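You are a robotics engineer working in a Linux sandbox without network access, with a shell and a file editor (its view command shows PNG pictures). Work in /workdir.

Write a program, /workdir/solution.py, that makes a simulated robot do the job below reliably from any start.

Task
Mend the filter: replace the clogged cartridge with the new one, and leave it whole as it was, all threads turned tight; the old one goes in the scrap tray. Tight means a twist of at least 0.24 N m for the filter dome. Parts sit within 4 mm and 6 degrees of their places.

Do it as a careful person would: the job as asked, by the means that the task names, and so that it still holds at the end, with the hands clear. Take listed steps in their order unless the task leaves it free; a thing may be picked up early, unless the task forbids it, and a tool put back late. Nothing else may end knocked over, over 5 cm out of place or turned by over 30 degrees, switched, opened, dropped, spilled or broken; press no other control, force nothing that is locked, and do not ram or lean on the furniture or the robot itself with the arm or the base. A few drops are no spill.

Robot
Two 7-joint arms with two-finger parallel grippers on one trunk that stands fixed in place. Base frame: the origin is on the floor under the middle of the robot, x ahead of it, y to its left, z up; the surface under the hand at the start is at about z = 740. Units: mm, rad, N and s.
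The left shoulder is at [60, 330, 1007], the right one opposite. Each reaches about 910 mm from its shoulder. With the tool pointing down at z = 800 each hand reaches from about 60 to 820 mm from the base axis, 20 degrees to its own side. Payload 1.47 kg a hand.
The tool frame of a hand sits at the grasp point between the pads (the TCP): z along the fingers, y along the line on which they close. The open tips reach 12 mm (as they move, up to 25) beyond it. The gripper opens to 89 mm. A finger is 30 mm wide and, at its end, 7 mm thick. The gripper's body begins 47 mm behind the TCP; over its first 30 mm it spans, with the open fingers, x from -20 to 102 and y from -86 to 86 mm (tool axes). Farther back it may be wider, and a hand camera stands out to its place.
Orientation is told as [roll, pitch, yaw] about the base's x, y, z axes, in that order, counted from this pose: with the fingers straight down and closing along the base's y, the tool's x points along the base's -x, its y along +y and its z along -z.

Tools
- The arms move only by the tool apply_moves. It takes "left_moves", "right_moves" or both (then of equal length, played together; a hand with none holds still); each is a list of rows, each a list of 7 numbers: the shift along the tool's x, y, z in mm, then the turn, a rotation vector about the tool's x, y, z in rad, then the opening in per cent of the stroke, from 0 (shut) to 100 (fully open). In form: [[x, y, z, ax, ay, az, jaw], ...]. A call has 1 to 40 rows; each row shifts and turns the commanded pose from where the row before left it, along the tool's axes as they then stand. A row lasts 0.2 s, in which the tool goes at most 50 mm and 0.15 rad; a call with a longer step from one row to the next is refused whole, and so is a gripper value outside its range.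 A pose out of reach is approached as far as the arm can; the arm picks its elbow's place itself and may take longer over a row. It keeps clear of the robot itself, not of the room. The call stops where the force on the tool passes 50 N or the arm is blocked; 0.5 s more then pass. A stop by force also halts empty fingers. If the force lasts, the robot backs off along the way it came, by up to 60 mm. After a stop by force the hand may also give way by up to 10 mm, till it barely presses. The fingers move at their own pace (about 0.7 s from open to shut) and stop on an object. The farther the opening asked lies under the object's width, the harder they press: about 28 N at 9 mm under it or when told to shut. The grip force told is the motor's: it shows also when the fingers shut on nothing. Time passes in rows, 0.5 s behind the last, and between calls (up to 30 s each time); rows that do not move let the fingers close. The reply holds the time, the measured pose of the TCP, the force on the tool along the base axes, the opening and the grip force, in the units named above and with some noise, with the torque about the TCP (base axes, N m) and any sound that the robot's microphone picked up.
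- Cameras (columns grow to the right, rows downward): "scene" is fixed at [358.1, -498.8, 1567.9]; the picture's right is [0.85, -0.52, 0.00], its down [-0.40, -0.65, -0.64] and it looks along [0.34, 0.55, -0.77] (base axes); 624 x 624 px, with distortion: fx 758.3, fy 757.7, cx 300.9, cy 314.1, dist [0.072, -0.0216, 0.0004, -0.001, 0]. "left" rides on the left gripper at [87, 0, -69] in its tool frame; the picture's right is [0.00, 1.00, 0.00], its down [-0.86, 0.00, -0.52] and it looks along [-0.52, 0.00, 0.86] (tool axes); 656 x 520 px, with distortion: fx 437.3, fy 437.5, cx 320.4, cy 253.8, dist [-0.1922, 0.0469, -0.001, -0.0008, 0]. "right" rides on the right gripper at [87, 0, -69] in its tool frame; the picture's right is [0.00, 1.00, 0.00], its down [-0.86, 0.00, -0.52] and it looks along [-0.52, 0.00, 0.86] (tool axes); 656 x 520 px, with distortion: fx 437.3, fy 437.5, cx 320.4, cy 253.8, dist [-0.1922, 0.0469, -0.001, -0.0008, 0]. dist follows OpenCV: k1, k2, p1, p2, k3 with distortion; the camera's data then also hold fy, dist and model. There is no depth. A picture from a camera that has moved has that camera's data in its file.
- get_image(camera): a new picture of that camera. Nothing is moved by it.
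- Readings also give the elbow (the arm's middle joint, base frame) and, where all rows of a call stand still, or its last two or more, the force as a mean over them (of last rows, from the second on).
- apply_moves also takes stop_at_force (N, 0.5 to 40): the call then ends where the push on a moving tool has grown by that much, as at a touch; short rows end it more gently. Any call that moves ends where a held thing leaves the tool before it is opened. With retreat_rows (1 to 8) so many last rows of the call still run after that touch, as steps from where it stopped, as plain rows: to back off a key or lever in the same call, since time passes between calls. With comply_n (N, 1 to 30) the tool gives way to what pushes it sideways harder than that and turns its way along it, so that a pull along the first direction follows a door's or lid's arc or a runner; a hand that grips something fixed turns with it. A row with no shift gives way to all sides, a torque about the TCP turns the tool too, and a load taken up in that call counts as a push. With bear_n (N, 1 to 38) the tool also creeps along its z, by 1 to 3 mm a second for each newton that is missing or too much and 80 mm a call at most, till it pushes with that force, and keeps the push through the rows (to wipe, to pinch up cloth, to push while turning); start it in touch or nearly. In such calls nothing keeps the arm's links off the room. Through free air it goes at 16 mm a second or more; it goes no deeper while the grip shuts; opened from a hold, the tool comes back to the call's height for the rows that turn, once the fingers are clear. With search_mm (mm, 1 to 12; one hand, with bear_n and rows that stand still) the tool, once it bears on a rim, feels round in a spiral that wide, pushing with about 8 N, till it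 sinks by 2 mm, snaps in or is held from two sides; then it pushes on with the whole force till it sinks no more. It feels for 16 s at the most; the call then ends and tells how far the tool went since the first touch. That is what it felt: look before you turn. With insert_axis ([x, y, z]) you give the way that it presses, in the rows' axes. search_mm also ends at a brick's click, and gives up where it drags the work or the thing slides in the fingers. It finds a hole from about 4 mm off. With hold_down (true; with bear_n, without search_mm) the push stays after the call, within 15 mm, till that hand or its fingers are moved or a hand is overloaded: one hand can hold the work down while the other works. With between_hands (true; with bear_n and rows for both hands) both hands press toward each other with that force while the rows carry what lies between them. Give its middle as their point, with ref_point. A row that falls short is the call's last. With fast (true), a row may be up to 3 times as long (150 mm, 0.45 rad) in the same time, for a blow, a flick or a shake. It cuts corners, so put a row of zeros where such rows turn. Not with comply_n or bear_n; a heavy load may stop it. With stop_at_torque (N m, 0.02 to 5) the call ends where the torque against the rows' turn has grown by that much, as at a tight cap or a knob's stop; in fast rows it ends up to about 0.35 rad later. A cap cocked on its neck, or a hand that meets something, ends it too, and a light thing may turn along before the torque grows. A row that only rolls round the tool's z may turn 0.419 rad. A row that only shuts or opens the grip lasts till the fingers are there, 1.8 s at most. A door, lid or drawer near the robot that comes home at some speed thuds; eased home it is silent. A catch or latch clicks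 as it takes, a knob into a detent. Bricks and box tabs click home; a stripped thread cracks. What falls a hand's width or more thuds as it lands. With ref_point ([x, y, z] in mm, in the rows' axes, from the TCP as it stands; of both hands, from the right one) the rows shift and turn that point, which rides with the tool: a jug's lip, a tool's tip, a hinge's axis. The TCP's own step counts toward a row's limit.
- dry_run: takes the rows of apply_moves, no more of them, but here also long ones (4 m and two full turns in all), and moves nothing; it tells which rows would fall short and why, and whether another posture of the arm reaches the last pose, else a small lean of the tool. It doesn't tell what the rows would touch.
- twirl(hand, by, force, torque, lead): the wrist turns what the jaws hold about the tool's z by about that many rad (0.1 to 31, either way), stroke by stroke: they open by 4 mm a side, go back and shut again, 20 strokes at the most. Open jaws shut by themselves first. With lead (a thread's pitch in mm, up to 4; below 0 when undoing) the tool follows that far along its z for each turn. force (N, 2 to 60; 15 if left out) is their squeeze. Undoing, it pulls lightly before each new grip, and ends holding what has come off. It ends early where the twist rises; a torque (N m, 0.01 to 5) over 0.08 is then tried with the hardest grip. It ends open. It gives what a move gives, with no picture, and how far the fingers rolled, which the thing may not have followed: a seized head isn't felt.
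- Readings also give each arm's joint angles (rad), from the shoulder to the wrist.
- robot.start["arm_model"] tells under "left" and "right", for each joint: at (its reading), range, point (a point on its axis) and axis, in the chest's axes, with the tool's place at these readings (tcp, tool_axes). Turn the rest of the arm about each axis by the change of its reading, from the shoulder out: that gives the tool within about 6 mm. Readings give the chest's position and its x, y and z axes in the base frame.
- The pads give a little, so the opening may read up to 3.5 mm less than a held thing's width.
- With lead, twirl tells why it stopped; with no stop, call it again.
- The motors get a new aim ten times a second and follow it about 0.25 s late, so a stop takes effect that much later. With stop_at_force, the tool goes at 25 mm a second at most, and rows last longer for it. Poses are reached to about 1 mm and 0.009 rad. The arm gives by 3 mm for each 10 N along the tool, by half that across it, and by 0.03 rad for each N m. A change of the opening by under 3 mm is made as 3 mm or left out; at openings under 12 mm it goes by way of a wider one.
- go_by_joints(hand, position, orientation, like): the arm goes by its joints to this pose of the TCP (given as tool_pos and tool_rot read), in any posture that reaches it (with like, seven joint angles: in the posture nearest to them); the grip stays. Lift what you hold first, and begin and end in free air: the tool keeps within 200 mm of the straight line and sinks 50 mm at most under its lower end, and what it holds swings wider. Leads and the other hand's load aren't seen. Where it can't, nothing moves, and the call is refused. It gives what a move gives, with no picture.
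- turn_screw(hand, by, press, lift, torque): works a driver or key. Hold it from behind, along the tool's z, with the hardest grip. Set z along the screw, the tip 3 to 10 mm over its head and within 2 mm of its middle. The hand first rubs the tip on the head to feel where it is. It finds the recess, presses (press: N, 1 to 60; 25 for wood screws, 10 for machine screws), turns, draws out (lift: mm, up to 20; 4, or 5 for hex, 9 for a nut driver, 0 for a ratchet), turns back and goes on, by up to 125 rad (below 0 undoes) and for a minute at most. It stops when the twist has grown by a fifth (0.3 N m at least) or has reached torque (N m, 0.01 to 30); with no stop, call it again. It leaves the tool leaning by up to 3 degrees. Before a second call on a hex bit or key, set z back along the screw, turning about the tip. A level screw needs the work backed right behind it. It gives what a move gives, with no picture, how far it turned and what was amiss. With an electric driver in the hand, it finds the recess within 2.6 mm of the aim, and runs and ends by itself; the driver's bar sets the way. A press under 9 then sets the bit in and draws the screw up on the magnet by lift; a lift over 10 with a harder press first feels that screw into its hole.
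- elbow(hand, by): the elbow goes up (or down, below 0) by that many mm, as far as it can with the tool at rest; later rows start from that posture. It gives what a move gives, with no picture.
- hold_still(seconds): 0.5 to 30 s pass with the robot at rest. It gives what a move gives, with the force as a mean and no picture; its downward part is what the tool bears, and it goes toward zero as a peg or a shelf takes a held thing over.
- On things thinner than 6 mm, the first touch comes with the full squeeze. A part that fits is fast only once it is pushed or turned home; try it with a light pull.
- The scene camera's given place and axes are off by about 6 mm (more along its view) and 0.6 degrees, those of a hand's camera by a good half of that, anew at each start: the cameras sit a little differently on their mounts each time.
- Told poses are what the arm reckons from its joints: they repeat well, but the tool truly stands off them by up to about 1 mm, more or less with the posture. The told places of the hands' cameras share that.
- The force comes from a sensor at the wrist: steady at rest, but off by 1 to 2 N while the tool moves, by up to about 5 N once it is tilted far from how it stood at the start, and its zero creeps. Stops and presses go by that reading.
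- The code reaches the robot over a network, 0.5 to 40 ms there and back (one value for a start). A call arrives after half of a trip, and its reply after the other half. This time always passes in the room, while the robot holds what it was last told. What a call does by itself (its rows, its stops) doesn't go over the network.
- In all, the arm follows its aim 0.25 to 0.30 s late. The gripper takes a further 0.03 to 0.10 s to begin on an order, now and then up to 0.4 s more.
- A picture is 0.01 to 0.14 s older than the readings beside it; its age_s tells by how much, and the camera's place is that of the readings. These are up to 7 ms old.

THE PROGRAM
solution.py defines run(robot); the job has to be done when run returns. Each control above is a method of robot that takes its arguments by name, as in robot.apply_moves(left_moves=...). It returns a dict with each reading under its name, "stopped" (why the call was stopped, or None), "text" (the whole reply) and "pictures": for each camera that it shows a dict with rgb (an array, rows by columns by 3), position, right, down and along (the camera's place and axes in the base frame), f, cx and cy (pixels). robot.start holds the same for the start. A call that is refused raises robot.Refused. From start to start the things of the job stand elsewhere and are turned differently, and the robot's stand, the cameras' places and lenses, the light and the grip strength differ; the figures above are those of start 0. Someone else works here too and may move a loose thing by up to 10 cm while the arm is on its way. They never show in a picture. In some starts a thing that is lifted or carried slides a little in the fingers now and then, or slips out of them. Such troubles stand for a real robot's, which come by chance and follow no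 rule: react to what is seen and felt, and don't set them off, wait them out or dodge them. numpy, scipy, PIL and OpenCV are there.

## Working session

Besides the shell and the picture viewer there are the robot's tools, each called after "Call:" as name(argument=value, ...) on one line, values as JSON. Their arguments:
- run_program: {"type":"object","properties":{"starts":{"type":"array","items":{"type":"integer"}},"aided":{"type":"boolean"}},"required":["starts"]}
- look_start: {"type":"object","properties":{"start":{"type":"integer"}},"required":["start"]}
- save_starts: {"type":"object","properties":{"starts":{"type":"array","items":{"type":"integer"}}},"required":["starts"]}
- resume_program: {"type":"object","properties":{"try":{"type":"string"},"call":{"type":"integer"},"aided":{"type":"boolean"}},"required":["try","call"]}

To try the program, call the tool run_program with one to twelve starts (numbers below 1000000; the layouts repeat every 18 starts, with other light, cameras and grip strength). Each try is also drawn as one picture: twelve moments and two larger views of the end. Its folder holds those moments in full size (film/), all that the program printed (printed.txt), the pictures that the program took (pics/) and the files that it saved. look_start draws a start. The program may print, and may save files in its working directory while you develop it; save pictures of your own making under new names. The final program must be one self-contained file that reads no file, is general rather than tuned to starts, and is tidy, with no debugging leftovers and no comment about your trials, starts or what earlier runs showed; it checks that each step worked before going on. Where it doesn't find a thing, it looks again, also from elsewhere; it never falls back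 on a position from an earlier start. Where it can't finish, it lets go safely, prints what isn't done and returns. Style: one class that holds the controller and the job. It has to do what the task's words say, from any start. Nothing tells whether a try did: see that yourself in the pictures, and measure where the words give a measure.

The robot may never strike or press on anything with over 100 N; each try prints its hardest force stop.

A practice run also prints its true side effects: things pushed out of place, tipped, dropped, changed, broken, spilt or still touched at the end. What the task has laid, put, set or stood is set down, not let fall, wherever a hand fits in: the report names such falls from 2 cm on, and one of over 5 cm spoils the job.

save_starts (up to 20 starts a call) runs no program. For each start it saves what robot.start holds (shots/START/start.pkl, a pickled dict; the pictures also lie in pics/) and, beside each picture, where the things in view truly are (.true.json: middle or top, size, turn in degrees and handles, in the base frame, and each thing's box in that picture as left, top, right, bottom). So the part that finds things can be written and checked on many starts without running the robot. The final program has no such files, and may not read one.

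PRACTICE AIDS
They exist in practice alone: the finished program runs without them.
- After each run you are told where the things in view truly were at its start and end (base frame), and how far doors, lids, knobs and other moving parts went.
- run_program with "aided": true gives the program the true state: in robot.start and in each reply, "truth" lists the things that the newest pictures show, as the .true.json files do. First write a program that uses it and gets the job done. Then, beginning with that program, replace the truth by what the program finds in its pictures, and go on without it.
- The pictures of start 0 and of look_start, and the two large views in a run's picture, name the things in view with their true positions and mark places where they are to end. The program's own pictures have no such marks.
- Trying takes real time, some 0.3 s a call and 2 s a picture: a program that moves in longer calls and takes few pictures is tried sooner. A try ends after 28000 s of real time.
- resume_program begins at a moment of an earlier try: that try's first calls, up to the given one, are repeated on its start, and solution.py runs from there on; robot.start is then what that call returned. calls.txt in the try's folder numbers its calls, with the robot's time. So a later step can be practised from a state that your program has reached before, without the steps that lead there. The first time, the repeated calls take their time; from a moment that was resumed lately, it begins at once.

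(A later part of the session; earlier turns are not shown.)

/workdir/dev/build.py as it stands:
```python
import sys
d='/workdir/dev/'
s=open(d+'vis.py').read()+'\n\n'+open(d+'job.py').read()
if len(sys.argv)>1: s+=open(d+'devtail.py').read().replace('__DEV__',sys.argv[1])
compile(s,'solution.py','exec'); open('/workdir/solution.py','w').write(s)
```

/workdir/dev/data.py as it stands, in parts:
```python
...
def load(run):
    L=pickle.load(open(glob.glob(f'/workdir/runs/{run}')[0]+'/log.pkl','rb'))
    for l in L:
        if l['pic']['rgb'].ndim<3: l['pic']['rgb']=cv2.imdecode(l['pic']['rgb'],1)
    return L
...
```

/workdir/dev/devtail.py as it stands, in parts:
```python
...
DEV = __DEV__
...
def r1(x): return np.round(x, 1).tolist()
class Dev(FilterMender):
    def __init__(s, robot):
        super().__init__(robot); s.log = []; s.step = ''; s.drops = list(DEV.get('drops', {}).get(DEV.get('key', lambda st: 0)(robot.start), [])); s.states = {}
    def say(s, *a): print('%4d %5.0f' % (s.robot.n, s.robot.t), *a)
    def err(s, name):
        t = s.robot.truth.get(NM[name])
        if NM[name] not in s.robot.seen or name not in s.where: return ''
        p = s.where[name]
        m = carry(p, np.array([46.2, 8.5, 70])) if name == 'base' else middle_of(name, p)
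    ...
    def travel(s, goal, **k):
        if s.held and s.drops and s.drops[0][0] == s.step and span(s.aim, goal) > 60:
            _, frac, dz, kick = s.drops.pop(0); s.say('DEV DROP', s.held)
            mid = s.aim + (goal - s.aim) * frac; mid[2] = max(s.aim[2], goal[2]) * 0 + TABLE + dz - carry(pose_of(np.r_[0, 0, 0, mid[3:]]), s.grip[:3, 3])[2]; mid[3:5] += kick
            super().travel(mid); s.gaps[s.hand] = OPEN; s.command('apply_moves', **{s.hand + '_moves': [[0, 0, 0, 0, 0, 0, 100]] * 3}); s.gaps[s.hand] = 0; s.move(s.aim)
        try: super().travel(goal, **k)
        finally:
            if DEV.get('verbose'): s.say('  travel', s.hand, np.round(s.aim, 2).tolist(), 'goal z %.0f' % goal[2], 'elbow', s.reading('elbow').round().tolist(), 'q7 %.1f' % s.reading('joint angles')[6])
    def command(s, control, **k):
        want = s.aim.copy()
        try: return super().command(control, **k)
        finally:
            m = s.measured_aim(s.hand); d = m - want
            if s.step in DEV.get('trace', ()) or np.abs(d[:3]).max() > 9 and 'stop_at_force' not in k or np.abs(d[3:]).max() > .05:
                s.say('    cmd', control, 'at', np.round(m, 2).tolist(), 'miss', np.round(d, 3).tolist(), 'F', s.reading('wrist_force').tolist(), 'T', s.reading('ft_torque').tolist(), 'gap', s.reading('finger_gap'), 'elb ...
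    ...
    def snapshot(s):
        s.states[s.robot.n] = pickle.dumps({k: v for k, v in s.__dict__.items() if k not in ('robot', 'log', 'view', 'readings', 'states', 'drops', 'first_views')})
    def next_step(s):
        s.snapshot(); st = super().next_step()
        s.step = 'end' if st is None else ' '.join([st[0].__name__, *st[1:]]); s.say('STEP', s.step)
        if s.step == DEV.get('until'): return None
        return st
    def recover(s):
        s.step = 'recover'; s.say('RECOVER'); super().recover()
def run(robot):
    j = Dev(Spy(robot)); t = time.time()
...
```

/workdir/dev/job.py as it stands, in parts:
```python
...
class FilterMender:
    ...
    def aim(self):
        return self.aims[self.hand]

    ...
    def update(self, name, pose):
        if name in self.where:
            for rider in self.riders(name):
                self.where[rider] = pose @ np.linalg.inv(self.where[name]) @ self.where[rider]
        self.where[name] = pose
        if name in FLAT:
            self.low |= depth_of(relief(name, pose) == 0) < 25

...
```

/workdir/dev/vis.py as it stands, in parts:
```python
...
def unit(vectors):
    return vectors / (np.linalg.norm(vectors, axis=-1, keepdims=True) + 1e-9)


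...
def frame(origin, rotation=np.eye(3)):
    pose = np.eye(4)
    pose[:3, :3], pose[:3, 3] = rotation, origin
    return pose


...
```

View /workdir/runs/022_start50/film.png

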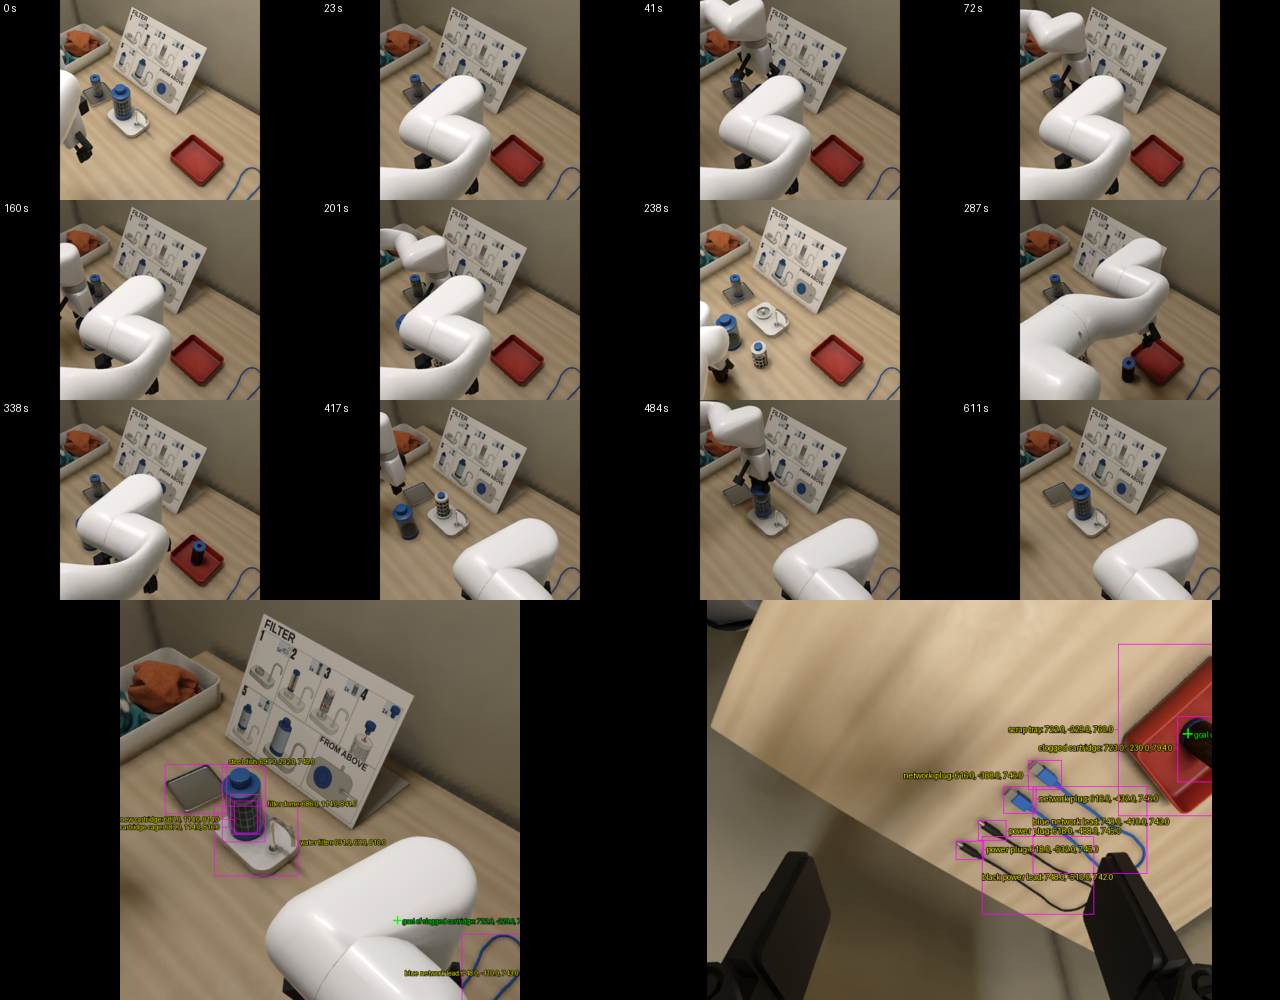

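```bash
cd /workdir; grep -H " sees .* False" runs/01[6-9]*/printed.txt runs/02*/printed.txt | cut -c1-200 | head -30; echo; grep -H "not where it was" runs/*/printed.txt | cut -c1-150; ls runs/022_start50; sed -n 1,12p runs/022_start50/calls.txt | cut -c1-200; cat shots/0/pics/*scene*.true.json | head -c 600; ls shots/0/pics
```

```text
runs/020_start13/printed.txt: 184   371   pic54 sees cage False sh 0.26/0.31 ag 0.24 at [691.0, 162.1, 879.6] tilt 0.3 moved [0.0, 0.0, 0.0] ERR [20.2, 1.9, 22.2] tilt 0/24
runs/020_start13/printed.txt: 184   371   pic54 sees cage False sh 0.30/0.35 ag 0.24 at [677.1, 158.7, 880.7] tilt 8.7 moved [0.0, 0.0, 0.0] ERR [13.6, 0.3, 22.8] tilt 9/24
runs/020_start13/printed.txt: 184   371   pic54 sees cage False sh 0.25/0.27 ag 0.45 at [704.9, 165.5, 880.6] tilt 8.5 moved [0.0, 0.0, 0.0] ERR [26.7, 3.5, 22.7] tilt 8/24
runs/020_start13/printed.txt: 184   371   pic54 sees cage False sh 0.25/0.37 ag 0.27 at [663.6, 155.4, 883.9] tilt 17.3 moved [0.0, 0.0, 0.0] ERR [7.3, -1.2, 24.3] tilt 17/24
runs/020_start13/printed.txt: 184   371   pic54 sees cage False sh 0.25/0.27 ag 0.38 at [718.5, 168.8, 883.7] tilt 17.1 moved [0.0, 0.0, 0.0] ERR [33.1, 5.1, 24.2] tilt 17/24
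runs/020_start13/printed.txt: 184   371   pic54 sees cage False sh 0.27/0.27 ag 0.18 at [646.5, 151.2, 891.5] tilt 28.8 moved [0.0, 0.0, 0.0] ERR [-0.8, -3.2, 27.9] tilt 29/24
runs/020_start13/printed.txt: 184   371   pic54 sees cage False sh 0.22/0.26 ag 0.35 at [735.7, 172.9, 891.1] tilt 28.5 moved [0.0, 0.0, 0.0] ERR [41.2, 7.0, 27.6] tilt 29/24
runs/020_start13/printed.txt: 184   371   pic54 sees new cartridge False sh 0.29/0.31 ag 0.26 at [690.7, 160.7, 764.0] tilt 0.0 moved [0.0, 0.0, 0.0] ERR [-5.3, -3.3, -1.9] tilt 0/7
runs/020_start13/printed.txt: 192   385   pic55 sees cage False sh 0.21/0.22 ag 0.38 at [499.2, 79.8, 756.1] tilt 0.3 moved [0.0, 0.0, 0.0] ERR [39.4, -4.3, 8.7] tilt 0/53
runs/020_start13/printed.txt: 192   385   pic55 sees cage False sh 0.21/0.25 ag 0.25 at [484.9, 80.0, 757.2] tilt 8.9 moved [0.0, 0.0, 0.0] ERR [32.7, -4.2, 9.3] tilt 9/53
runs/020_start13/printed.txt: 192   385   pic55 sees cage False sh 0.20/0.24 ag 0.32 at [513.5, 79.6, 757.0] tilt 8.3 moved [0.0, 0.0, 0.0] ERR [46.2, -4.4, 9.2] tilt 8/53
runs/020_start13/printed.txt: 192   385   pic55 sees cage False sh 0.22/0.28 ag 0.28 at [470.9, 80.1, 760.5] tilt 17.5 moved [0.0, 0.0, 0.0] ERR [26.1, -4.2, 10.8] tilt 17/53
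runs/020_start13/printed.txt: 192   385   pic55 sees cage False sh 0.24/0.24 ag 0.34 at [527.5, 79.5, 760.2] tilt 16.9 moved [0.0, 0.0, 0.0] ERR [52.8, -4.5, 10.6] tilt 17/53
runs/020_start13/printed.txt: 192   385   pic55 sees cage False sh 0.28/0.29 ag 0.32 at [453.3, 80.3, 768.1] tilt 28.9 moved [0.0, 0.0, 0.0] ERR [17.9, -4.1, 14.4] tilt 29/53
runs/020_start13/printed.txt: 192   385   pic55 sees cage False sh 0.21/0.21 ag 0.35 at [545.1, 79.3, 767.5] tilt 28.4 moved [0.0, 0.0, 0.0] ERR [61.1, -4.6, 14.1] tilt 28/53
runs/020_start13/printed.txt: 198   395   pic56 sees cage False sh 0.22/0.22 ag 0.07 at [499.6, 80.7, 732.4] tilt 0.0 moved [0.0, 0.0, 0.0] ERR [48.6, -17.3, 17.0] tilt 0/90
runs/020_start13/printed.txt: 198   395   pic56 sees stopper False sh 0.02/0.04 ag 0.09 at [498.9, 79.9, 817.3] tilt 0.0 moved [0.0, 0.0, 0.0] ERR [-45.1, 0.9, 77.2] tilt 0/180
runs/020_start13/printed.txt: 204   406   pic59 sees cage False sh 0.20/0.20 ag 0.07 at [499.6, 80.7, 732.4] tilt 0.0 moved [0.0, 0.0, 0.0] ERR [48.6, -17.3, 17.0] tilt 0/90
runs/020_start13/printed.txt: 216   434   pic65 sees stopper False sh 0.13/0.15 ag 0.00 at [484.7, 94.8, 766.0] tilt 90.1 moved [0.0, 0.0, 0.0] ERR [-45.4, 14.9, 12.0] tilt 90/180
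runs/020_start13/printed.txt: 230   461   pic71 sees stopper False sh 0.15/0.16 ag 0.00 at [484.7, 95.1, 765.9] tilt 90.1 moved [0.0, 0.0, 0.0] ERR [-45.4, 15.2, 11.9] tilt 90/180
runs/020_start13/printed.txt: 247   499   pic79 sees cage False sh 0.65/0.80 ag 0.04 at [400.3, 100.7, 766.0] tilt 90.1 moved [0.0, 0.0, 0.0] ERR [-0.2, -0.7, -0.1] tilt 90/90
runs/020_start13/printed.txt: 328   623   pic100 sees stopper False sh 0.17/0.17 ag 0.00 at [691.4, 160.8, 851.0] tilt 0.0 moved [0.0, 0.0, 0.0] 
runs/020_start13/printed.txt: 341   644   pic106 sees stopper False sh 0.15/0.18 ag 0.00 at [691.7, 160.6, 851.0] tilt 0.0 moved [0.0, 0.0, 0.0] 
runs/020_start13/printed.txt: 354   666   pic112 sees stopper False sh 0.15/0.18 ag 0.00 at [691.5, 160.7, 851.1] tilt 0.0 moved [0.0, 0.0, 0.0] 
runs/020_start13/printed.txt: 367   688   pic118 sees stopper False sh 0.17/0.17 ag 0.00 at [691.2, 160.6, 851.1] tilt 0.0 moved [0.0, 0.0, 0.0] 
runs/020_start13/printed.txt: 380   709   pic124 sees stopper False sh 0.15/0.17 ag 0.00 at [691.4, 160.7, 851.1] tilt 0.0 moved [0.0, 0.0, 0.0] 
runs/020_start13/printed.txt: 393   731   pic130 sees stopper False sh 0.18/0.18 ag 0.00 at [691.4, 160.5, 851.0] tilt 0.0 moved [0.0, 0.0, 0.0] 
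runs/020_start13/printed.txt: 406   752   pic136 sees stopper False sh 0.16/0.16 ag 0.00 at [691.3, 160.7, 851.0] tilt 0.0 moved [0.0, 0.0, 0.0] 
runs/020_start13/printed.txt: 419   774   pic142 sees stopper False sh 0.18/0.18 ag 0.00 at [691.6, 160.7, 851.0] tilt 0.0 moved [0.0, 0.0, 0.0] 
runs/020_start13/printed.txt: 432   796   pic148 sees stopper False sh 0.17/0.17 ag 0.00 at [691.2, 160.4, 851.0] tilt 0.0 moved [0.0, 0.0, 0.0] 

runs/015_start0/printed.txt:Trouble: the new cartridge is not where it was
calls.txt
film
film.png
log.pkl
pics
printed.txt
solution.py
states.pkl
1 5.8 s apply_moves
2 5.8 s get_image
3 10.8 s apply_moves
4 10.8 s get_image
5 14.3 s apply_moves
6 14.3 s get_image
7 17.7 s apply_moves
8 17.7 s get_image
9 23.3 s apply_moves
10 28.9 s apply_moves
11 28.9 s get_image
12 33.9 s apply_moves
{"time_s": 0.0, "things": [{"name": "water filter", "centre": [640.0, 42.0, 810.0], "size": [202.0, 127.0, 141.0], "yaw": -69.0, "tilt": 0, "foot_top_z": [740.0, 881.0], "box": [193, 312, 333, 410]}, {"name": "new cartridge", "centre": [660.0, 252.0, 794.0], "size": [42.0, 40.0, 100.0], "yaw": 88.0, "tilt": 0, "foot_top_z": [744.0, 844.0], "box": [193, 203, 227, 271]}, {"name": "cartridge cage", "centre": [615.0, 82.0, 816.0], "size": [51.0, 51.0, 101.0], "yaw": -69.0, "tilt": 0, "foot_top_z": [766.0, 867.0], "box": [217, 294, 261, 351]}, {"name": "sealing stopper", "centre": [615.0, 82.0, 865000_left.json
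000_left.png
000_left.true.json
000_right.json
000_right.png
000_right.true.json
000_scene.json
000_scene.png
000_scene.true.json
```

```bash
cd /workdir; for r in 022_start50; do grep -n -B6 -A3 "left the tool" runs/$r/printed.txt | cut -c1-220; done; cat dev/slides.py; cd dev; python3 slides.py 022
```

```text
89-  94   234   feel [405.6, 15.4, 817.7] short 0.8 F [-0.1, -0.9, 0.5] 
90-  95   234   pic28 sees old cartridge True sh 0.81/0.84 ag 0.62 at [405.0, 16.3, 740.0] tilt 0.0 moved [-0.3, 0.2, 0.0] ERR [1.0, 0.3, 0.1] tilt 0/0
91-  97   237   shut 41.5 [405.2, 16.0, 817.9, 0.0, 0.0, 0.29] F [0.3, -0.6, 0.2]
92-  98   238   feel [405.7, 16.4, 830.3] short 0.8 F [-0.2, -0.6, -0.9] foot [405.7, 16.2, 752.5]
93-  99   240   travel right [404.8, 17.1, 847.8, 0.0, -0.0, 0.29] goal z 840 elbow [146.0, -252.0, 1281.0] q7 -2.6
94- 100   240   pic29 sees old cartridge True sh 0.72/0.86 ag 0.61 at [404.8, 17.1, 769.8] tilt 0.0 moved [0.0, 0.3, -0.2] ERR [0.8, 0.1, -0.1] tilt 0/0
95:      [102 apply_moves] stopped in row 18 (right hand): the held thing left the tool; the commanded pose is now the measured one
96- 103   249     cmd apply_moves at [655.7, -209.8, 887.9, -0.0, -0.0, -0.24] miss [-67.253, 19.692, 0.719, 0.004, -0.004, 0.109] F [0.0, -0.8, 0.5] T [0.12, 0.0, 0.0] gap 0.0 elbow [247.0, -275.0, 1232.0]
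97- 103   249   travel right [655.7, -209.8, 887.9, -0.0, -0.0, -0.24] goal z 822 elbow [247.0, -275.0, 1232.0] q7 -2.8
98-Trouble: the old cartridge slipped out of the fingers
--
185- 197   407   feel [520.9, 110.1, 896.8] short 0.7 F [-0.8, 0.5, 0.0] 
186- 198   407   pic58 sees dome True sh 0.55/0.61 ag 0.72 at [520.0, 109.9, 739.3] tilt 0.0 moved [-0.2, -0.2, 0.0] ERR [1.0, -1.1, -0.4] tilt 0/0
187- 202   412   shut 37.7 [520.2, 109.6, 897.0, 0.0, 0.0, 0.05] F [-0.6, 0.7, 0.3]
188- 203   413   feel [519.9, 109.6, 908.6] short 0.5 F [-0.5, 0.5, -1.1] foot [519.8, 108.5, 750.9]
189- 204   415   travel left [520.2, 110.0, 927.6, 0.0, -0.0, 0.05] goal z 919 elbow [159.0, 303.0, 1286.0] q7 -2.6
190- 205   415   pic59 sees dome True sh 0.47/0.85 ag 0.72 at [520.6, 110.8, 770.5] tilt 0.6 moved [0.8, 1.9, 0.6] ERR [1.3, -1.0, -0.2] tilt 1/1
191:      [207 apply_moves] stopped in row 7 (left hand): the held thing left the tool; the commanded pose is now the measured one
192- 208   422     cmd apply_moves at [573.3, 217.1, 927.2, -0.01, 0.0, 0.09] miss [-105.136, 100.673, -138.195, 0.03, 0.057, -0.072] F [-0.4, 0.3, 0.2] T [-0.01, -0.05, 0.0] gap 0.0 elbow [177.0, 322.0, 1281.0]
193- 208   422   travel left [573.3, 217.1, 927.2, -0.01, 0.0, 0.09] goal z 934 elbow [177.0, 322.0, 1281.0] q7 -2.8
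194-Trouble: the dome slipped out of the fingers
import sys,glob,pickle,numpy as np
from vis import *
NM = {'dome': 'filter dome', 'cage': 'cartridge cage', 'stopper': 'sealing stopper', 'old cartridge': 'clogged cartridge', 'new cartridge': 'new cartridge'}
for d in sorted(sum((glob.glob(f'/workdir/runs/{r}_start*') for r in sys.argv[1:]),[])):
    L=pickle.load(open(d+'/log.pkl','rb')); out=[]; prev=None
    for i,l in enumerate(L):
        h=l['held']
        if not h or NM[h] not in l['truth']: prev=None; continue
        t=l['truth'][NM[h]]; c=carry(np.linalg.inv(l['tool']),np.array(t['centre'],float))
        if prev is not None and prev[0]==h and np.linalg.norm(c-prev[1])>2.5: out.append((i,h,(c-prev[1]).round(1).tolist(),t['tilt']))
        prev=(h,c)
    print(d[-12:],out)
/022_start46 []
/022_start48 []
/022_start50 [(15, 'dome', [-1.3, 1.8, 3.7], 1)]
/022_start51 []
/022_start52 []
/022_start53 [(35, 'cage', [-0.6, -0.4, 4.1], 1)]
```

```bash
cd /workdir/dev; cat > moved.py <<'E'
import sys,glob,pickle,numpy as np
NM = {'dome': 'filter dome', 'cage': 'cartridge cage', 'old cartridge': 'clogged cartridge', 'new cartridge': 'new cartridge','tray':'scrap tray','base':'water filter','dish':'steel dish'}
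for d in sorted(sum((glob.glob(f'/workdir/runs/{r}_start*') for r in sys.argv[1:]),[])):
    try: L=pickle.load(open(d+'/log.pkl','rb'))
    except Exception: continue
    last={}; out=[]
    for i,l in enumerate(L):
        if not isinstance(l,dict) or 'held' not in l: continue
        if l['held']: last.pop(l['held'],None)
        for k,n in NM.items():
            if n in l['truth'] and k!=l['held']:
                c=np.array(l['truth'][n]['centre'])
                if k in last and np.linalg.norm(c-last[k])>8: out.append((i,l['tag'],k,(c-last[k]).round().tolist()))
                last[k]=c
    print(d[-12:],out)
E
python3 moved.py 013 014 015 016 020 021 022 | cut -c1-300
```

```text
s/014_start0 []
s/014_start9 []
s/015_start0 []
s/016_start0 [(49, 'tighten', 'dome', [4.0, 2.0, -10.0])]
s/016_start1 []
s/016_start9 [(49, 'check base', 'dome', [8.0, 4.0, -10.0]), (49, 'check base', 'cage', [9.0, 4.0, 0.0]), (49, 'check base', 'new cartridge', [8.0, 4.0, 0.0])]
/020_start11 [(44, 'tighten', 'dome', [0.0, 0.0, -10.0])]
/020_start13 []
s/020_start2 [(49, 'tighten', 'dome', [0.0, 0.0, -10.0])]
s/020_start3 [(44, 'tighten', 'dome', [0.0, 0.0, -10.0])]
s/020_start4 [(61, 'tighten', 'dome', [0.0, 1.0, -10.0])]
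s/020_start5 []
/021_start13 [(49, 'tighten', 'dome', [0.0, 0.0, -10.0])]
s/021_start4 [(58, 'tighten', 'dome', [0.0, 1.0, -10.0])]
s/021_start5 [(49, 'tighten', 'dome', [0.0, 1.0, -10.0])]
s/021_start6 [(44, 'tighten', 'dome', [0.0, 0.0, -10.0])]
s/021_start7 [(44, 'tighten', 'dome', [3.0, 1.0, -10.0])]
s/021_start8 [(44, 'tighten', 'dome', [0.0, 0.0, -10.0])]
/022_start46 [(44, 'tighten', 'dome', [0.0, 1.0, -10.0])]
/022_start48 [(44, 'tighten', 'dome', [0.0, 0.0, -10.0])]
/022_start50 [(76, 'tighten', 'dome', [0.0, 0.0, -10.0])]
/022_start51 [(49, 'tighten', 'dome', [0.0, 0.0, -10.0])]
/022_start52 [(44, 'tighten', 'dome', [0.0, 0.0, -10.0])]
/022_start53 [(44, 'tighten', 'dome', [0.0, 0.0, -10.0])]
```

```bash
cd /workdir/dev; python3 - <<'E'
s=open('devtail.py').read()
s=s.replace("""s.drops = list(DEV.get('drops', {}).get(DEV.get('key', lambda st: 0)(robot.start), [])); s.states = {}""",
"""s.states = {}
        rng = np.random.default_rng(int(robot.start['pictures']['scene']['rgb'].sum()) + DEV.get('seed', 0))
        steps = DEV.get('steps', ['clear_away dome', 'clear_away cage', 'scrap old cartridge', 'mount new cartridge', 'mount cage', 'mount dome'])
        s.drops = {str(k): rng.uniform(*DEV.get('frac', (0.15, 0.85))) for k in rng.permutation(steps)[:DEV.get('drops', 0)]}
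        s.fakes = {str(k): rng.uniform(25, 100) * unit(rng.normal(size=3) * [1, 1, 0]) for k in rng.permutation(['mount new cartridge', 'mount cage', 'mount dome', 'scrap old cartridge', 'clear_away cage', 'tighten'])[:DEV.get('fakes', 0)]}
        print('DEV DROPS', s.drops, s.fakes)""")
a=s.index("        if s.held and s.drops and s.drops[0][0]"); b=s.index("        try: super().travel(goal, **k)")
s=s[:a]+s[b:]
s=s.replace("""        want = s.aim.copy()
""","""        want = s.aim.copy(); key = s.hand + '_moves'
        if s.held and control == 'apply_moves' and s.step in s.drops and len(k) == 1:
            rows = k[key]; d = np.cumsum([np.linalg.norm(r[:3]) for r in rows])
            if d[-1] > 100:
                i = int(np.argmax(d > d[-1] * s.drops.pop(s.step))); s.say('DEV DROP', s.held, 'row', i, 'of', len(rows))
                jaw = min(100., (s.width + 14) / .888)
                s.robot.apply_moves(**{key: rows[:i] + [r[:6] + [jaw] for r in (rows + [[0.] * 7] * 3)[i:i + 3]]}); k[key] = [[0.] * 7] * 2
""")
s=s.replace("""        if s.step == DEV.get('until'): return None
""","""        if s.step == DEV.get('until'): return None
        if s.step in s.fakes:
            n = {'scrap old cartridge': 'tray', 'clear_away cage': 'base', 'tighten': 'base'}.get(s.step) or st[1]; d = s.fakes.pop(s.step)
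            s.say('DEV DROP fake move of', n, r1(d)); low = s.low.copy(); s.update(n, frame(d) @ s.where[n]); s.low = low
""")
s=s.replace("'states', 'drops', 'first_views')","'states', 'drops', 'fakes', 'first_views')")
open('devtail.py','w').write(s)
E
cd ..; python3 dev/build.py "dict(verbose=1,drops=3)"
```

```text
(no output)
```

Call:
run_program(starts=[54,55,56,57,58,59,60,61], aided=true)

```text
start 54: the program ran to its end; ended at 3886 s after 1795 calls; force stops 1, the hardest at 50 N; side effects: none; picture: runs/023_start54/film.png
truly, at the start (base frame, mm): water filter middle [640.0, 42.0, 810.0], turned -69.0 degrees; new cartridge middle [660.0, 252.0, 794.0], turned 88.0 degrees; cartridge cage middle [615.0, 82.0, 816.0], turned -69.0 degrees; filter dome middle [615.0, 82.0, 841.0], turned -69.0 degrees; clogged cartridge middle [615.0, 82.0, 814.0], turned -69.0 degrees; scrap top [621.0, -224.0, 744.0], turned -87.0 degrees; scrap tray middle [621.0, -224.0, 760.0], turned -87.0 degrees; steel dish middle [660.0, 252.0, 745.0], turned -92.0 degrees
truly, at the end (base frame, mm): water filter middle [547.0, 299.0, 811.0], turned -44.0 degrees; new cartridge middle [507.0, 324.0, 815.0], turned 4.0 degrees; cartridge cage middle [507.0, 323.0, 817.0], turned -9.0 degrees; sealing stopper middle [396.0, 452.0, 754.0], turned -70.0 degrees; filter dome middle [455.0, 35.0, 816.0], turned -84.0 degrees; clogged cartridge middle [622.0, -223.0, 794.0], turned -117.0 degrees; scrap top [621.0, -224.0, 744.0], turned -87.0 degrees; teal t-shirt middle [630.0, 533.0, 781.0], its own corners (two of the hem, then the upper outer ends) [[694.0, 533.0, 746.0], [633.0, 530.0, 746.0], [595.0, 627.0, 746.0], [680.0, 452.0, 746.0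]], the middle of its top edge [555.0, 562.0, 751.0], 18% lying open; filter leaflet middle [869.0, -10.0, 873.0], turned -88.0 degrees; scrap tray middle [621.0, -224.0, 760.0], turned -87.0 degrees; steel dish middle [643.0, 349.0, 745.0], turned -135.0 degrees; washing tub middle [715.0, 540.0, 777.0], turned 0.0 degrees

start 55: the program ran to its end; ended at 4464 s after 2156 calls; force stops 1, the hardest at 50 N; side effects: none; picture: runs/023_start55/film.png
truly, at the start (base frame, mm): water filter middle [520.0, -99.0, 810.0], turned -65.0 degrees; new cartridge middle [569.0, 188.0, 794.0], turned 96.0 degrees; cartridge cage middle [493.0, -61.0, 816.0], turned -65.0 degrees; filter dome middle [493.0, -61.0, 841.0], turned -65.0 degrees; clogged cartridge middle [493.0, -61.0, 814.0], turned -65.0 degrees; scrap top [643.0, -402.0, 744.0], turned -115.0 degrees; steel dish middle [569.0, 188.0, 745.0], turned -84.0 degrees
truly, at the end (base frame, mm): water filter middle [449.0, 3.0, 810.0], turned -85.0 degrees; new cartridge middle [436.0, 48.0, 814.0], turned 152.0 degrees; cartridge cage middle [434.0, 49.0, 816.0], turned 123.0 degrees; sealing stopper middle [468.0, 159.0, 754.0], turned 87.0 degrees; filter dome middle [287.0, 244.0, 816.0], turned -48.0 degrees; clogged cartridge middle [644.0, -403.0, 794.0], turned 110.0 degrees; scrap top [643.0, -402.0, 744.0], turned -115.0 degrees; scrap tray middle [643.0, -402.0, 760.0], turned -115.0 degrees; steel dish middle [562.0, 189.0, 745.0], turned -84.0 degrees; teal t-shirt middle [630.0, 433.0, 781.0], its own corners (two of the hem, then the upper outer ends) [[694.0, 433.0, 746.0], [633.0, 430.0, 746.0], [595.0, 527.0, 746.0], [680.0, 352.0, 746.0]], the middle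 of its top edge [555.0, 462.0, 751.0], 18% lying open; network plug middle [566.0, -538.0, 746.0], turned 90.0 degrees; filter leaflet middle [832.0, 25.0, 873.0], turned -83.0 degrees; network plug middle [566.0, -582.0, 746.0], turned 90.0 degrees; washing tub middle [715.0, 440.0, 777.0], turned 0.0 degrees
truly, parts that move: bottom letter boxes door turns from 0 (shut) to 105 (open) degrees: 0 at the start, 0 to 0 on the way, 0 at the end

start 56: the program ran to its end; ended at 3299 s after 1537 calls; force stops 1, the hardest at 61 N; side effects: none; picture: runs/023_start56/film.png
truly, at the start (base frame, mm): water filter middle [577.0, 86.0, 810.0], turned -126.0 degrees; new cartridge middle [672.0, 311.0, 794.0], turned 123.0 degrees; cartridge cage middle [597.0, 128.0, 816.0], turned -126.0 degrees; filter dome middle [597.0, 128.0, 841.0], turned -126.0 degrees; clogged cartridge middle [597.0, 128.0, 814.0], turned -126.0 degrees; scrap top [729.0, -235.0, 744.0], turned -82.0 degrees; steel dish middle [672.0, 311.0, 745.0], turned -57.0 degrees; teal t-shirt middle [679.0, 583.0, 781.0], its own corners (two of the hem, then the upper outer ends) [[744.0, 583.0, 746.0], [683.0, 581.0, 746.0], [645.0, 677.0, 746.0], [730.0, 502.0, 746.0]], the middle of its top edge [604.0, 612.0, 751.0], 18% lying open
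truly, at the end (base frame, mm): filter dome middle [460.0, 229.0, 816.0], turned -120.0 degrees; clogged cartridge middle [711.0, -230.0, 764.0], turned -144.0 degrees; scrap top [730.0, -237.0, 744.0], turned -82.0 degrees; scrap tray middle [730.0, -237.0, 760.0], turned -82.0 degrees; network plug middle [616.0, -388.0, 746.0], turned 90.0 degrees; teal t-shirt middle [679.0, 583.0, 781.0], its own corners (two of the hem, then the upper outer ends) [[744.0, 583.0, 746.0], [683.0, 581.0, 746.0], [645.0, 677.0, 746.0], [730.0, 502.0, 746.0]], the middle of its top edge [604.0, 612.0, 751.0], 18% lying open; network plug middle [616.0, -432.0, 746.0], turned 90.0 degrees; blue network lead middle [748.0, -410.0, 743.0]; power plug middle [618.0, -488.0, 745.0], turned 90.0 degrees; washing tub middle [765.0, 590.0, 777.0], turned 0.0 degrees

start 57: the program ran to its end; ended at 1913 s after 1117 calls; force stops 1, the hardest at 50 N; side effects: wf plug on the floor; picture: runs/023_start57/film.png
truly, at the start (base frame, mm): water filter middle [565.0, 40.0, 810.0], turned -75.0 degrees; new cartridge middle [571.0, 286.0, 794.0], turned 86.0 degrees; cartridge cage middle [545.0, 83.0, 816.0], turned -75.0 degrees; filter dome middle [545.0, 83.0, 841.0], turned -75.0 degrees; clogged cartridge middle [545.0, 83.0, 814.0], turned -75.0 degrees; scrap top [577.0, -300.0, 744.0], turned -66.0 degrees; scrap tray middle [577.0, -300.0, 760.0], turned -66.0 degrees
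truly, at the end (base frame, mm): 
truly, parts that move: bottom letter boxes door turns from 0 (shut) to 105 (open) degrees: 0 at the start, 0 to 0 on the way, 0 at the end

start 58: the program ran to its end; ended at 3298 s after 1428 calls; force stops 1, the hardest at 68 N; side effects: none; picture: runs/023_start58/film.png
truly, at the start (base frame, mm): water filter middle [715.0, 23.0, 810.0], turned -64.0 degrees; new cartridge middle [718.0, 298.0, 794.0], turned 72.0 degrees; cartridge cage middle [687.0, 61.0, 816.0], turned -64.0 degrees; sealing stopper middle [687.0, 61.0, 865.0], turned -64.0 degrees; filter dome middle [687.0, 61.0, 841.0], turned -64.0 degrees; clogged cartridge middle [687.0, 61.0, 814.0], turned -64.0 degrees; scrap top [645.0, -262.0, 744.0], turned -117.0 degrees; steel dish middle [718.0, 298.0, 745.0], turned -108.0 degrees
truly, at the end (base frame, mm):

start 59: the program ran to its end; ended at 643 s after 248 calls; force stops 14, the hardest at 100 N; side effects: none; picture: runs/023_start59/film.png
truly, at the start (base frame, mm): water filter middle [644.0, 86.0, 810.0], turned -154.0 degrees; new cartridge middle [647.0, 359.0, 794.0], turned 125.0 degrees; cartridge cage middle [682.0, 113.0, 816.0], turned -154.0 degrees; sealing stopper middle [682.0, 113.0, 865.0], turned -154.0 degrees; filter dome middle [682.0, 113.0, 841.0], turned -154.0 degrees; clogged cartridge middle [682.0, 113.0, 814.0], turned -154.0 degrees; scrap top [629.0, -239.0, 744.0], turned -89.0 degrees; scrap tray middle [629.0, -239.0, 760.0], turned -89.0 degrees; steel dish middle [647.0, 359.0, 745.0], turned -55.0 degrees; network plug middle [616.0, -388.0, 746.0], turned 90.0 degrees
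truly, at the end (base frame, mm): water filter middle [644.0, 86.0, 810.0], turned -154.0 degrees; new cartridge middle [647.0, 359.0, 794.0], turned 125.0 degrees; cartridge cage middle [681.0, 114.0, 816.0], turned -158.0 degrees; sealing stopper middle [682.0, 114.0, 865.0], turned -159.0 degrees; filter dome middle [533.0, 235.0, 817.0], turned -146.0 degrees; clogged cartridge middle [682.0, 114.0, 814.0], turned -154.0 degrees; power plug middle [618.0, -532.0, 745.0], turned 90.0 degrees; bottom letter boxes door middle [597.0, -556.0, 1070.0], turned to -0.0 degrees (shut 0.0, open 105.0); power plug middle [618.0, -488.0, 745.0], turned 90.0 degrees; network plug middle [616.0, -432.0, 746.0], turned 90.0 degrees; network plug middle [616.0, -388.0, 746.0], turned 90.0 degrees; teal t-shirt middle [680.0, 583.0, 781.0], its own corners (two of the hem, then the upper outer ends) [[744.0, 583.0, 746.0], [683.0, 580.0, 746.0], [645.0, 677.0, 746.0], [730.0, 502.0, 746.0]], the middle of its top edge [605.0, 612.0, 751.0], 18% lying open; black power lead middle [748.0, -510.0, 742.0]; blue network lead middle [748.0, -410.0, 743.0]; steel dish middle [647.0, 359.0, 745.0], turned -55.0 degrees; washing tub middle [765.0, 590.0, 777.0], turned 0.0 degrees
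truly, parts that move: bottom letter boxes door turns from 0 (shut) to 105 (open) degrees: 0 at the start, 0 to 0 on the way, -0 at the end

start 60: the program ran to its end; ended at 968 s after 465 calls; force stops 0; side effects: none; picture: runs/023_start60/film.png
truly, at the start (base frame, mm): water filter middle [598.0, 32.0, 810.0], turned -71.0 degrees; new cartridge middle [612.0, 245.0, 794.0], turned 109.0 degrees; cartridge cage middle [575.0, 73.0, 816.0], turned -71.0 degrees; filter dome middle [575.0, 73.0, 841.0], turned -71.0 degrees; clogged cartridge middle [575.0, 73.0, 814.0], turned -71.0 degrees; scrap top [600.0, -272.0, 744.0], turned -112.0 degrees; steel dish middle [612.0, 245.0, 745.0], turned -71.0 degrees; scrap tray middle [600.0, -272.0, 760.0], turned -112.0 degrees
truly, at the end (base frame, mm): water filter middle [557.0, 6.0, 810.0], turned 65.0 degrees; new cartridge middle [545.0, -39.0, 814.0], turned 80.0 degrees; cartridge cage middle [544.0, -39.0, 816.0], turned 65.0 degrees; filter dome middle [545.0, -39.0, 841.0], turned -106.0 degrees; clogged cartridge middle [610.0, -282.0, 794.0], turned 37.0 degrees; scrap top [611.0, -282.0, 744.0], turned -112.0 degrees; network plug middle [616.0, -488.0, 746.0], turned 90.0 degrees; network plug middle [616.0, -532.0, 746.0], turned 90.0 degrees; power plug middle [618.0, -588.0, 745.0], turned 90.0 degrees; power plug middle [618.0, -632.0, 745.0], turned 90.0 degrees; scrap tray middle [611.0, -282.0, 760.0], turned -112.0 degrees; blue network lead middle [748.0, -510.0, 743.0]; black power lead middle [748.0, -610.0, 742.0]; steel dish middle [609.0, 253.0, 745.0], turned -76.0 degrees

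start 61: the program ran to its end; ended at 722 s after 348 calls; force stops 0; side effects: none; picture: runs/023_start61/film.png
truly, at the start (base frame, mm): water filter middle [591.0, -65.0, 810.0], turned -85.0 degrees; new cartridge middle [630.0, 330.0, 794.0], turned 61.0 degrees; cartridge cage middle [578.0, -19.0, 816.0], turned -85.0 degrees; sealing stopper middle [578.0, -19.0, 865.0], turned -85.0 degrees; filter dome middle [578.0, -19.0, 841.0], turned -85.0 degrees; clogged cartridge middle [578.0, -19.0, 814.0], turned -85.0 degrees; scrap top [573.0, -300.0, 744.0], turned -92.0 degrees; scrap tray middle [573.0, -300.0, 760.0], turned -92.0 degrees; steel dish middle [630.0, 330.0, 745.0], turned -119.0 degrees; bottom letter boxes door middle [547.0, -606.0, 1070.0], turned to 0.0 degrees (shut 0.0, open 105.0); network plug middle [566.0, -438.0, 746.0], turned 90.0 degrees
truly, at the end (base frame, mm): water filter middle [591.0, -64.0, 810.0], turned -85.0 degrees; new cartridge middle [579.0, -20.0, 814.0], turned 34.0 degrees; cartridge cage middle [579.0, -19.0, 816.0], turned -85.0 degrees; sealing stopper middle [579.0, -20.0, 865.0], turned -85.0 degrees; filter dome middle [578.0, -19.0, 841.0], turned 87.0 degrees; clogged cartridge middle [575.0, -301.0, 794.0], turned 66.0 degrees; scrap top [573.0, -301.0, 744.0], turned -92.0 degrees; bottom letter boxes door middle [547.0, -606.0, 1070.0], turned to 0.0 degrees (shut 0.0, open 105.0); scrap tray middle [573.0, -301.0, 760.0], turned -92.0 degrees; network plug middle [566.0, -438.0, 746.0], turned 90.0 degrees; network plug middle [566.0, -482.0, 746.0], turned 90.0 degrees; power plug middle [568.0, -538.0, 745.0], turned 90.0 degrees; power plug middle [568.0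, -582.0, 745.0], turned 90.0 degrees; blue network lead middle [698.0, -460.0, 743.0]; black power lead middle [698.0, -560.0, 742.0]
truly, parts that move: bottom letter boxes door turns from 0 (shut) to 105 (open) degrees: 0 at the start, 0 to 0 on the way, 0 at the end
```

```bash
cd /workdir; for s in 59; do grep -n -E "STEP|DROP|Trouble|Could|stopped|cmd|located|False" runs/023_start$s/printed.txt | cut -c1-230 | head -60; done
```

```text
1:DEV DROPS {'mount dome': 0.5812586493287812, 'mount cage': 0.2953182762689599, 'clear_away cage': 0.635089615350625} {}
2:   0     0 STEP survey
13:   8    17  located tray True pic3 [629.1, -238.6, 740.0] ERR [0.1, 0.4, -0.5] tilt 0/0
26:  18    39  located dome True pic7 [683.0, 112.9, 764.0] ERR [1.0, -0.1, -0.7] tilt 0/0
37:  26    57  located new cartridge True pic11 [647.7, 358.6, 744.0] ERR [0.7, -0.4, 0.1] tilt 0/0
38:  26    57 STEP clear_away dome
46:      [33 twirl] fingers rolled: -17.977 | strokes: 6 | stopped: it has come off its thread and is still held
47:  33   133     cmd twirl at [682.7, 112.2, 936.6, -0.0, -0.01, 5.58] miss [-0.1, -0.9, 14.9, -0.005, -0.005, 5.419] F [-0.4, 0.2, -1.6] T [-0.02, -0.06, 0.0] gap 37.5 elbow [266.0, 215.0, 1188.0]
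55:  46   158 STEP clear_away cage
64:  53   168 DEV DROP cage row 5 of 14
65:  56   176     cmd apply_moves at [683.4, 112.6, 961.4, -0.0, 0.0, 0.17] miss [-0.2, -0.4, -12.87, -0.002, 0.002, 0.005] F [0.2, -0.4, -0.3] T [0.06, 0.04, 0.01] gap 0.0 elbow [286.0, 267.0, 1190.0]
67:Trouble: the cage slipped out of the fingers
69:  59   180 STEP check base
72:  61   183 STEP check dome
75:  63   186 STEP check cage
128:      [127 apply_moves] stopped in row 18 (right hand): the force on the tool passed its limit at 50 N (the readings are from after the stop); the commanded pose is now the measured one
129: 127   353     cmd apply_moves at [518.7, -489.6, 926.8, -0.1, -0.14, -0.87] miss [-30.498, 181.972, -1.2, 0.067, 0.101, 0.236] F [0.1, 0.4, -0.5] T [-0.03, -0.02, -0.03] gap 88.8 elbow [105.0, -348.0, 1301.0]
131:Trouble: the right arm was stopped: stopped in row 18 (right hand): the force on the tool passed its limit at 50 N (the readings are from after the stop); the commanded pose is now the measured one
133: 127   353 STEP check base
134:      [128 apply_moves] stopped in row 8 (right hand): the force on the tool passed its limit at 100 N (the readings are from after the stop); the commanded pose is now the measured one
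135: 128   355     cmd apply_moves at [480.3, -475.0, 941.1, -0.0, 0.08, -1.04] miss [10.3, 14.6, -88.9, -0.002, 0.082, 0.133] F [1.1, -0.3, 1.0] T [0.03, 0.13, -0.01] gap 88.8 elbow [112.0, -346.0, 1300.0]
137:Trouble: the right arm was stopped: stopped in row 8 (right hand): the force on the tool passed its limit at 100 N (the readings are from after the stop); the commanded pose is now the measured one
139: 128   355 STEP check base
143: 131   363 STEP check dome
146: 133   366 STEP check cage
228: 234   624     cmd apply_moves at [390.2, -613.9, 928.5, -0.25, -0.26, -1.13] miss [5.955, 17.212, 0.5, -0.049, -0.043, 0.12] F [-8.0, 35.2, 3.5] T [-2.35, -0.79, 2.5] gap 88.8 elbow [-6.0, -366.0, 1295.0]
230:      [236 apply_moves] stopped in row 4 (right hand): the force on the tool passed its limit at 69 N (the readings are from after the stop); the commanded pose is now the measured one
231: 236   625     cmd apply_moves at [390.4, -612.8, 925.3, -0.27, -0.31, -1.16] miss [-30.472, 52.348, 15.3, -0.274, -0.312, 2.29] F [-0.7, -2.8, 0.7] T [0.22, -0.04, 0.17] gap 88.8 elbow [-12.0, -363.0, 1294.0]
233:Trouble: the right arm was stopped: stopped in row 4 (right hand): the force on the tool passed its limit at 69 N (the readings are from after the stop); the commanded pose is now the measured one
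235: 236   625 STEP check base
236:      [237 apply_moves] stopped in row 5 (right hand): the force on the tool passed its limit at 50 N (the readings are from after the stop); the commanded pose is now the measured one
237: 237   627     cmd apply_moves at [405.4, -598.3, 914.3, -0.18, -0.22, -1.19] miss [-64.6, 14.5, -115.7, -0.176, -0.216, 0.21] F [0.3, -0.2, -0.1] T [0.05, 0.02, 0.02] gap 88.8 elbow [19.0, -371.0, 1299.0]
239:Trouble: the right arm was stopped: stopped in row 5 (right hand): the force on the tool passed its limit at 50 N (the readings are from after the stop); the commanded pose is now the measured one
241: 237   627 STEP check base
242:      [238 apply_moves] stopped in row 5 (right hand): the force on the tool passed its limit at 65 N (the readings are from after the stop); the commanded pose is now the measured one
243: 238   628     cmd apply_moves at [416.8, -590.7, 908.3, -0.14, -0.19, -1.21] miss [-53.2, 7.6, -121.7, -0.139, -0.192, 0.166] F [-1.1, 0.4, -0.3] T [-0.02, -0.1, 0.03] gap 88.8 elbow [37.0, -371.0, 1301.0]
245:Trouble: the right arm was stopped: stopped in row 5 (right hand): the force on the tool passed its limit at 65 N (the readings are from after the stop); the commanded pose is now the measured one
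247: 238   628 STEP check base
248:      [239 apply_moves] stopped in row 4 (right hand): the force on the tool passed its limit at 58 N (the readings are from after the stop); the commanded pose is now the measured one
249: 239   629     cmd apply_moves at [419.2, -587.7, 907.2, -0.12, -0.22, -1.23] miss [-50.8, 3.0, -122.8, -0.119, -0.216, 0.136] F [-2.8, -0.3, 0.0] T [0.06, -0.29, 0.07] gap 88.8 elbow [36.0, -372.0, 1301.0]
251:Trouble: the right arm was stopped: stopped in row 4 (right hand): the force on the tool passed its limit at 58 N (the readings are from after the stop); the commanded pose is now the measured one
253: 239   629 STEP check base
254:      [240 apply_moves] stopped in row 5 (right hand): the force on the tool passed its limit at 60 N (the readings are from after the stop); the commanded pose is now the measured one
255: 240   631     cmd apply_moves at [421.8, -584.7, 904.2, -0.1, -0.24, -1.26] miss [-48.2, 3.0, -125.8, -0.1, -0.235, 0.102] F [-0.2, 0.7, -0.7] T [-0.05, -0.03, 0.0] gap 88.8 elbow [37.0, -373.0, 1301.0]
257:Trouble: the right arm was stopped: stopped in row 5 (right hand): the force on the tool passed its limit at 60 N (the readings are from after the stop); the commanded pose is now the measured one
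259: 240   631 STEP check base
260:      [241 apply_moves] stopped in row 5 (right hand): the force on the tool passed its limit at 63 N (the readings are from after the stop); the commanded pose is now the measured one
261: 241   632     cmd apply_moves at [422.8, -581.3, 902.2, -0.08, -0.25, -1.28] miss [-47.2, 3.4, -127.8, -0.081, -0.254, 0.073] F [-1.0, 0.2, -0.7] T [0.02, -0.11, 0.01] gap 88.8 elbow [36.0, -375.0, 1300.0]
263:Trouble: the right arm was stopped: stopped in row 5 (right hand): the force on the tool passed its limit at 63 N (the readings are from after the stop); the commanded pose is now the measured one
265: 241   632 STEP check base
266:      [242 apply_moves] stopped in row 3 (right hand): the force on the tool passed its limit at 50 N (the readings are from after the stop); the commanded pose is now the measured one
267: 242   633     cmd apply_moves at [421.6, -583.7, 900.3, -0.07, -0.22, -1.3] miss [-48.4, -2.4, -129.7, -0.07, -0.222, 0.054] F [-0.1, -0.1, -0.4] T [0.04, -0.04, 0.01] gap 88.8 elbow [43.0, -374.0, 1301.0]
269:Trouble: the right arm was stopped: stopped in row 3 (right hand): the force on the tool passed its limit at 50 N (the readings are from after the stop); the commanded pose is now the measured one
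271: 242   633 STEP check base
272:      [243 apply_moves] stopped in row 5 (right hand): the force on the tool passed its limit at 68 N (the readings are from after the stop); the commanded pose is now the measured one
273: 243   635     cmd apply_moves at [425.1, -582.5, 898.7, -0.07, -0.29, -1.32] miss [-44.9, 1.2, -131.3, -0.066, -0.29, 0.03] F [-3.3, 0.5, -1.2] T [-0.03, -0.36, 0.03] gap 88.8 elbow [38.0, -376.0, 1300.0]
275:Trouble: the right arm was stopped: stopped in row 5 (right hand): the force on the tool passed its limit at 68 N (the readings are from after the stop); the commanded pose is now the measured one
277: 243   635 STEP check base
278:      [244 apply_moves] stopped in row 5 (right hand): the force on the tool passed its limit at 56 N (the readings are from after the stop); the commanded pose is now the measured one
279: 244   636     cmd apply_moves at [425.0, -583.3, 893.4, -0.05, -0.23, -1.34] miss [-45.0, -0.8, -136.6, -0.055, -0.231, 0.015] F [-0.9, 0.0, -1.0] T [0.02, -0.08, 0.0] gap 88.8 elbow [52.0, -373.0, 1301.0]
```

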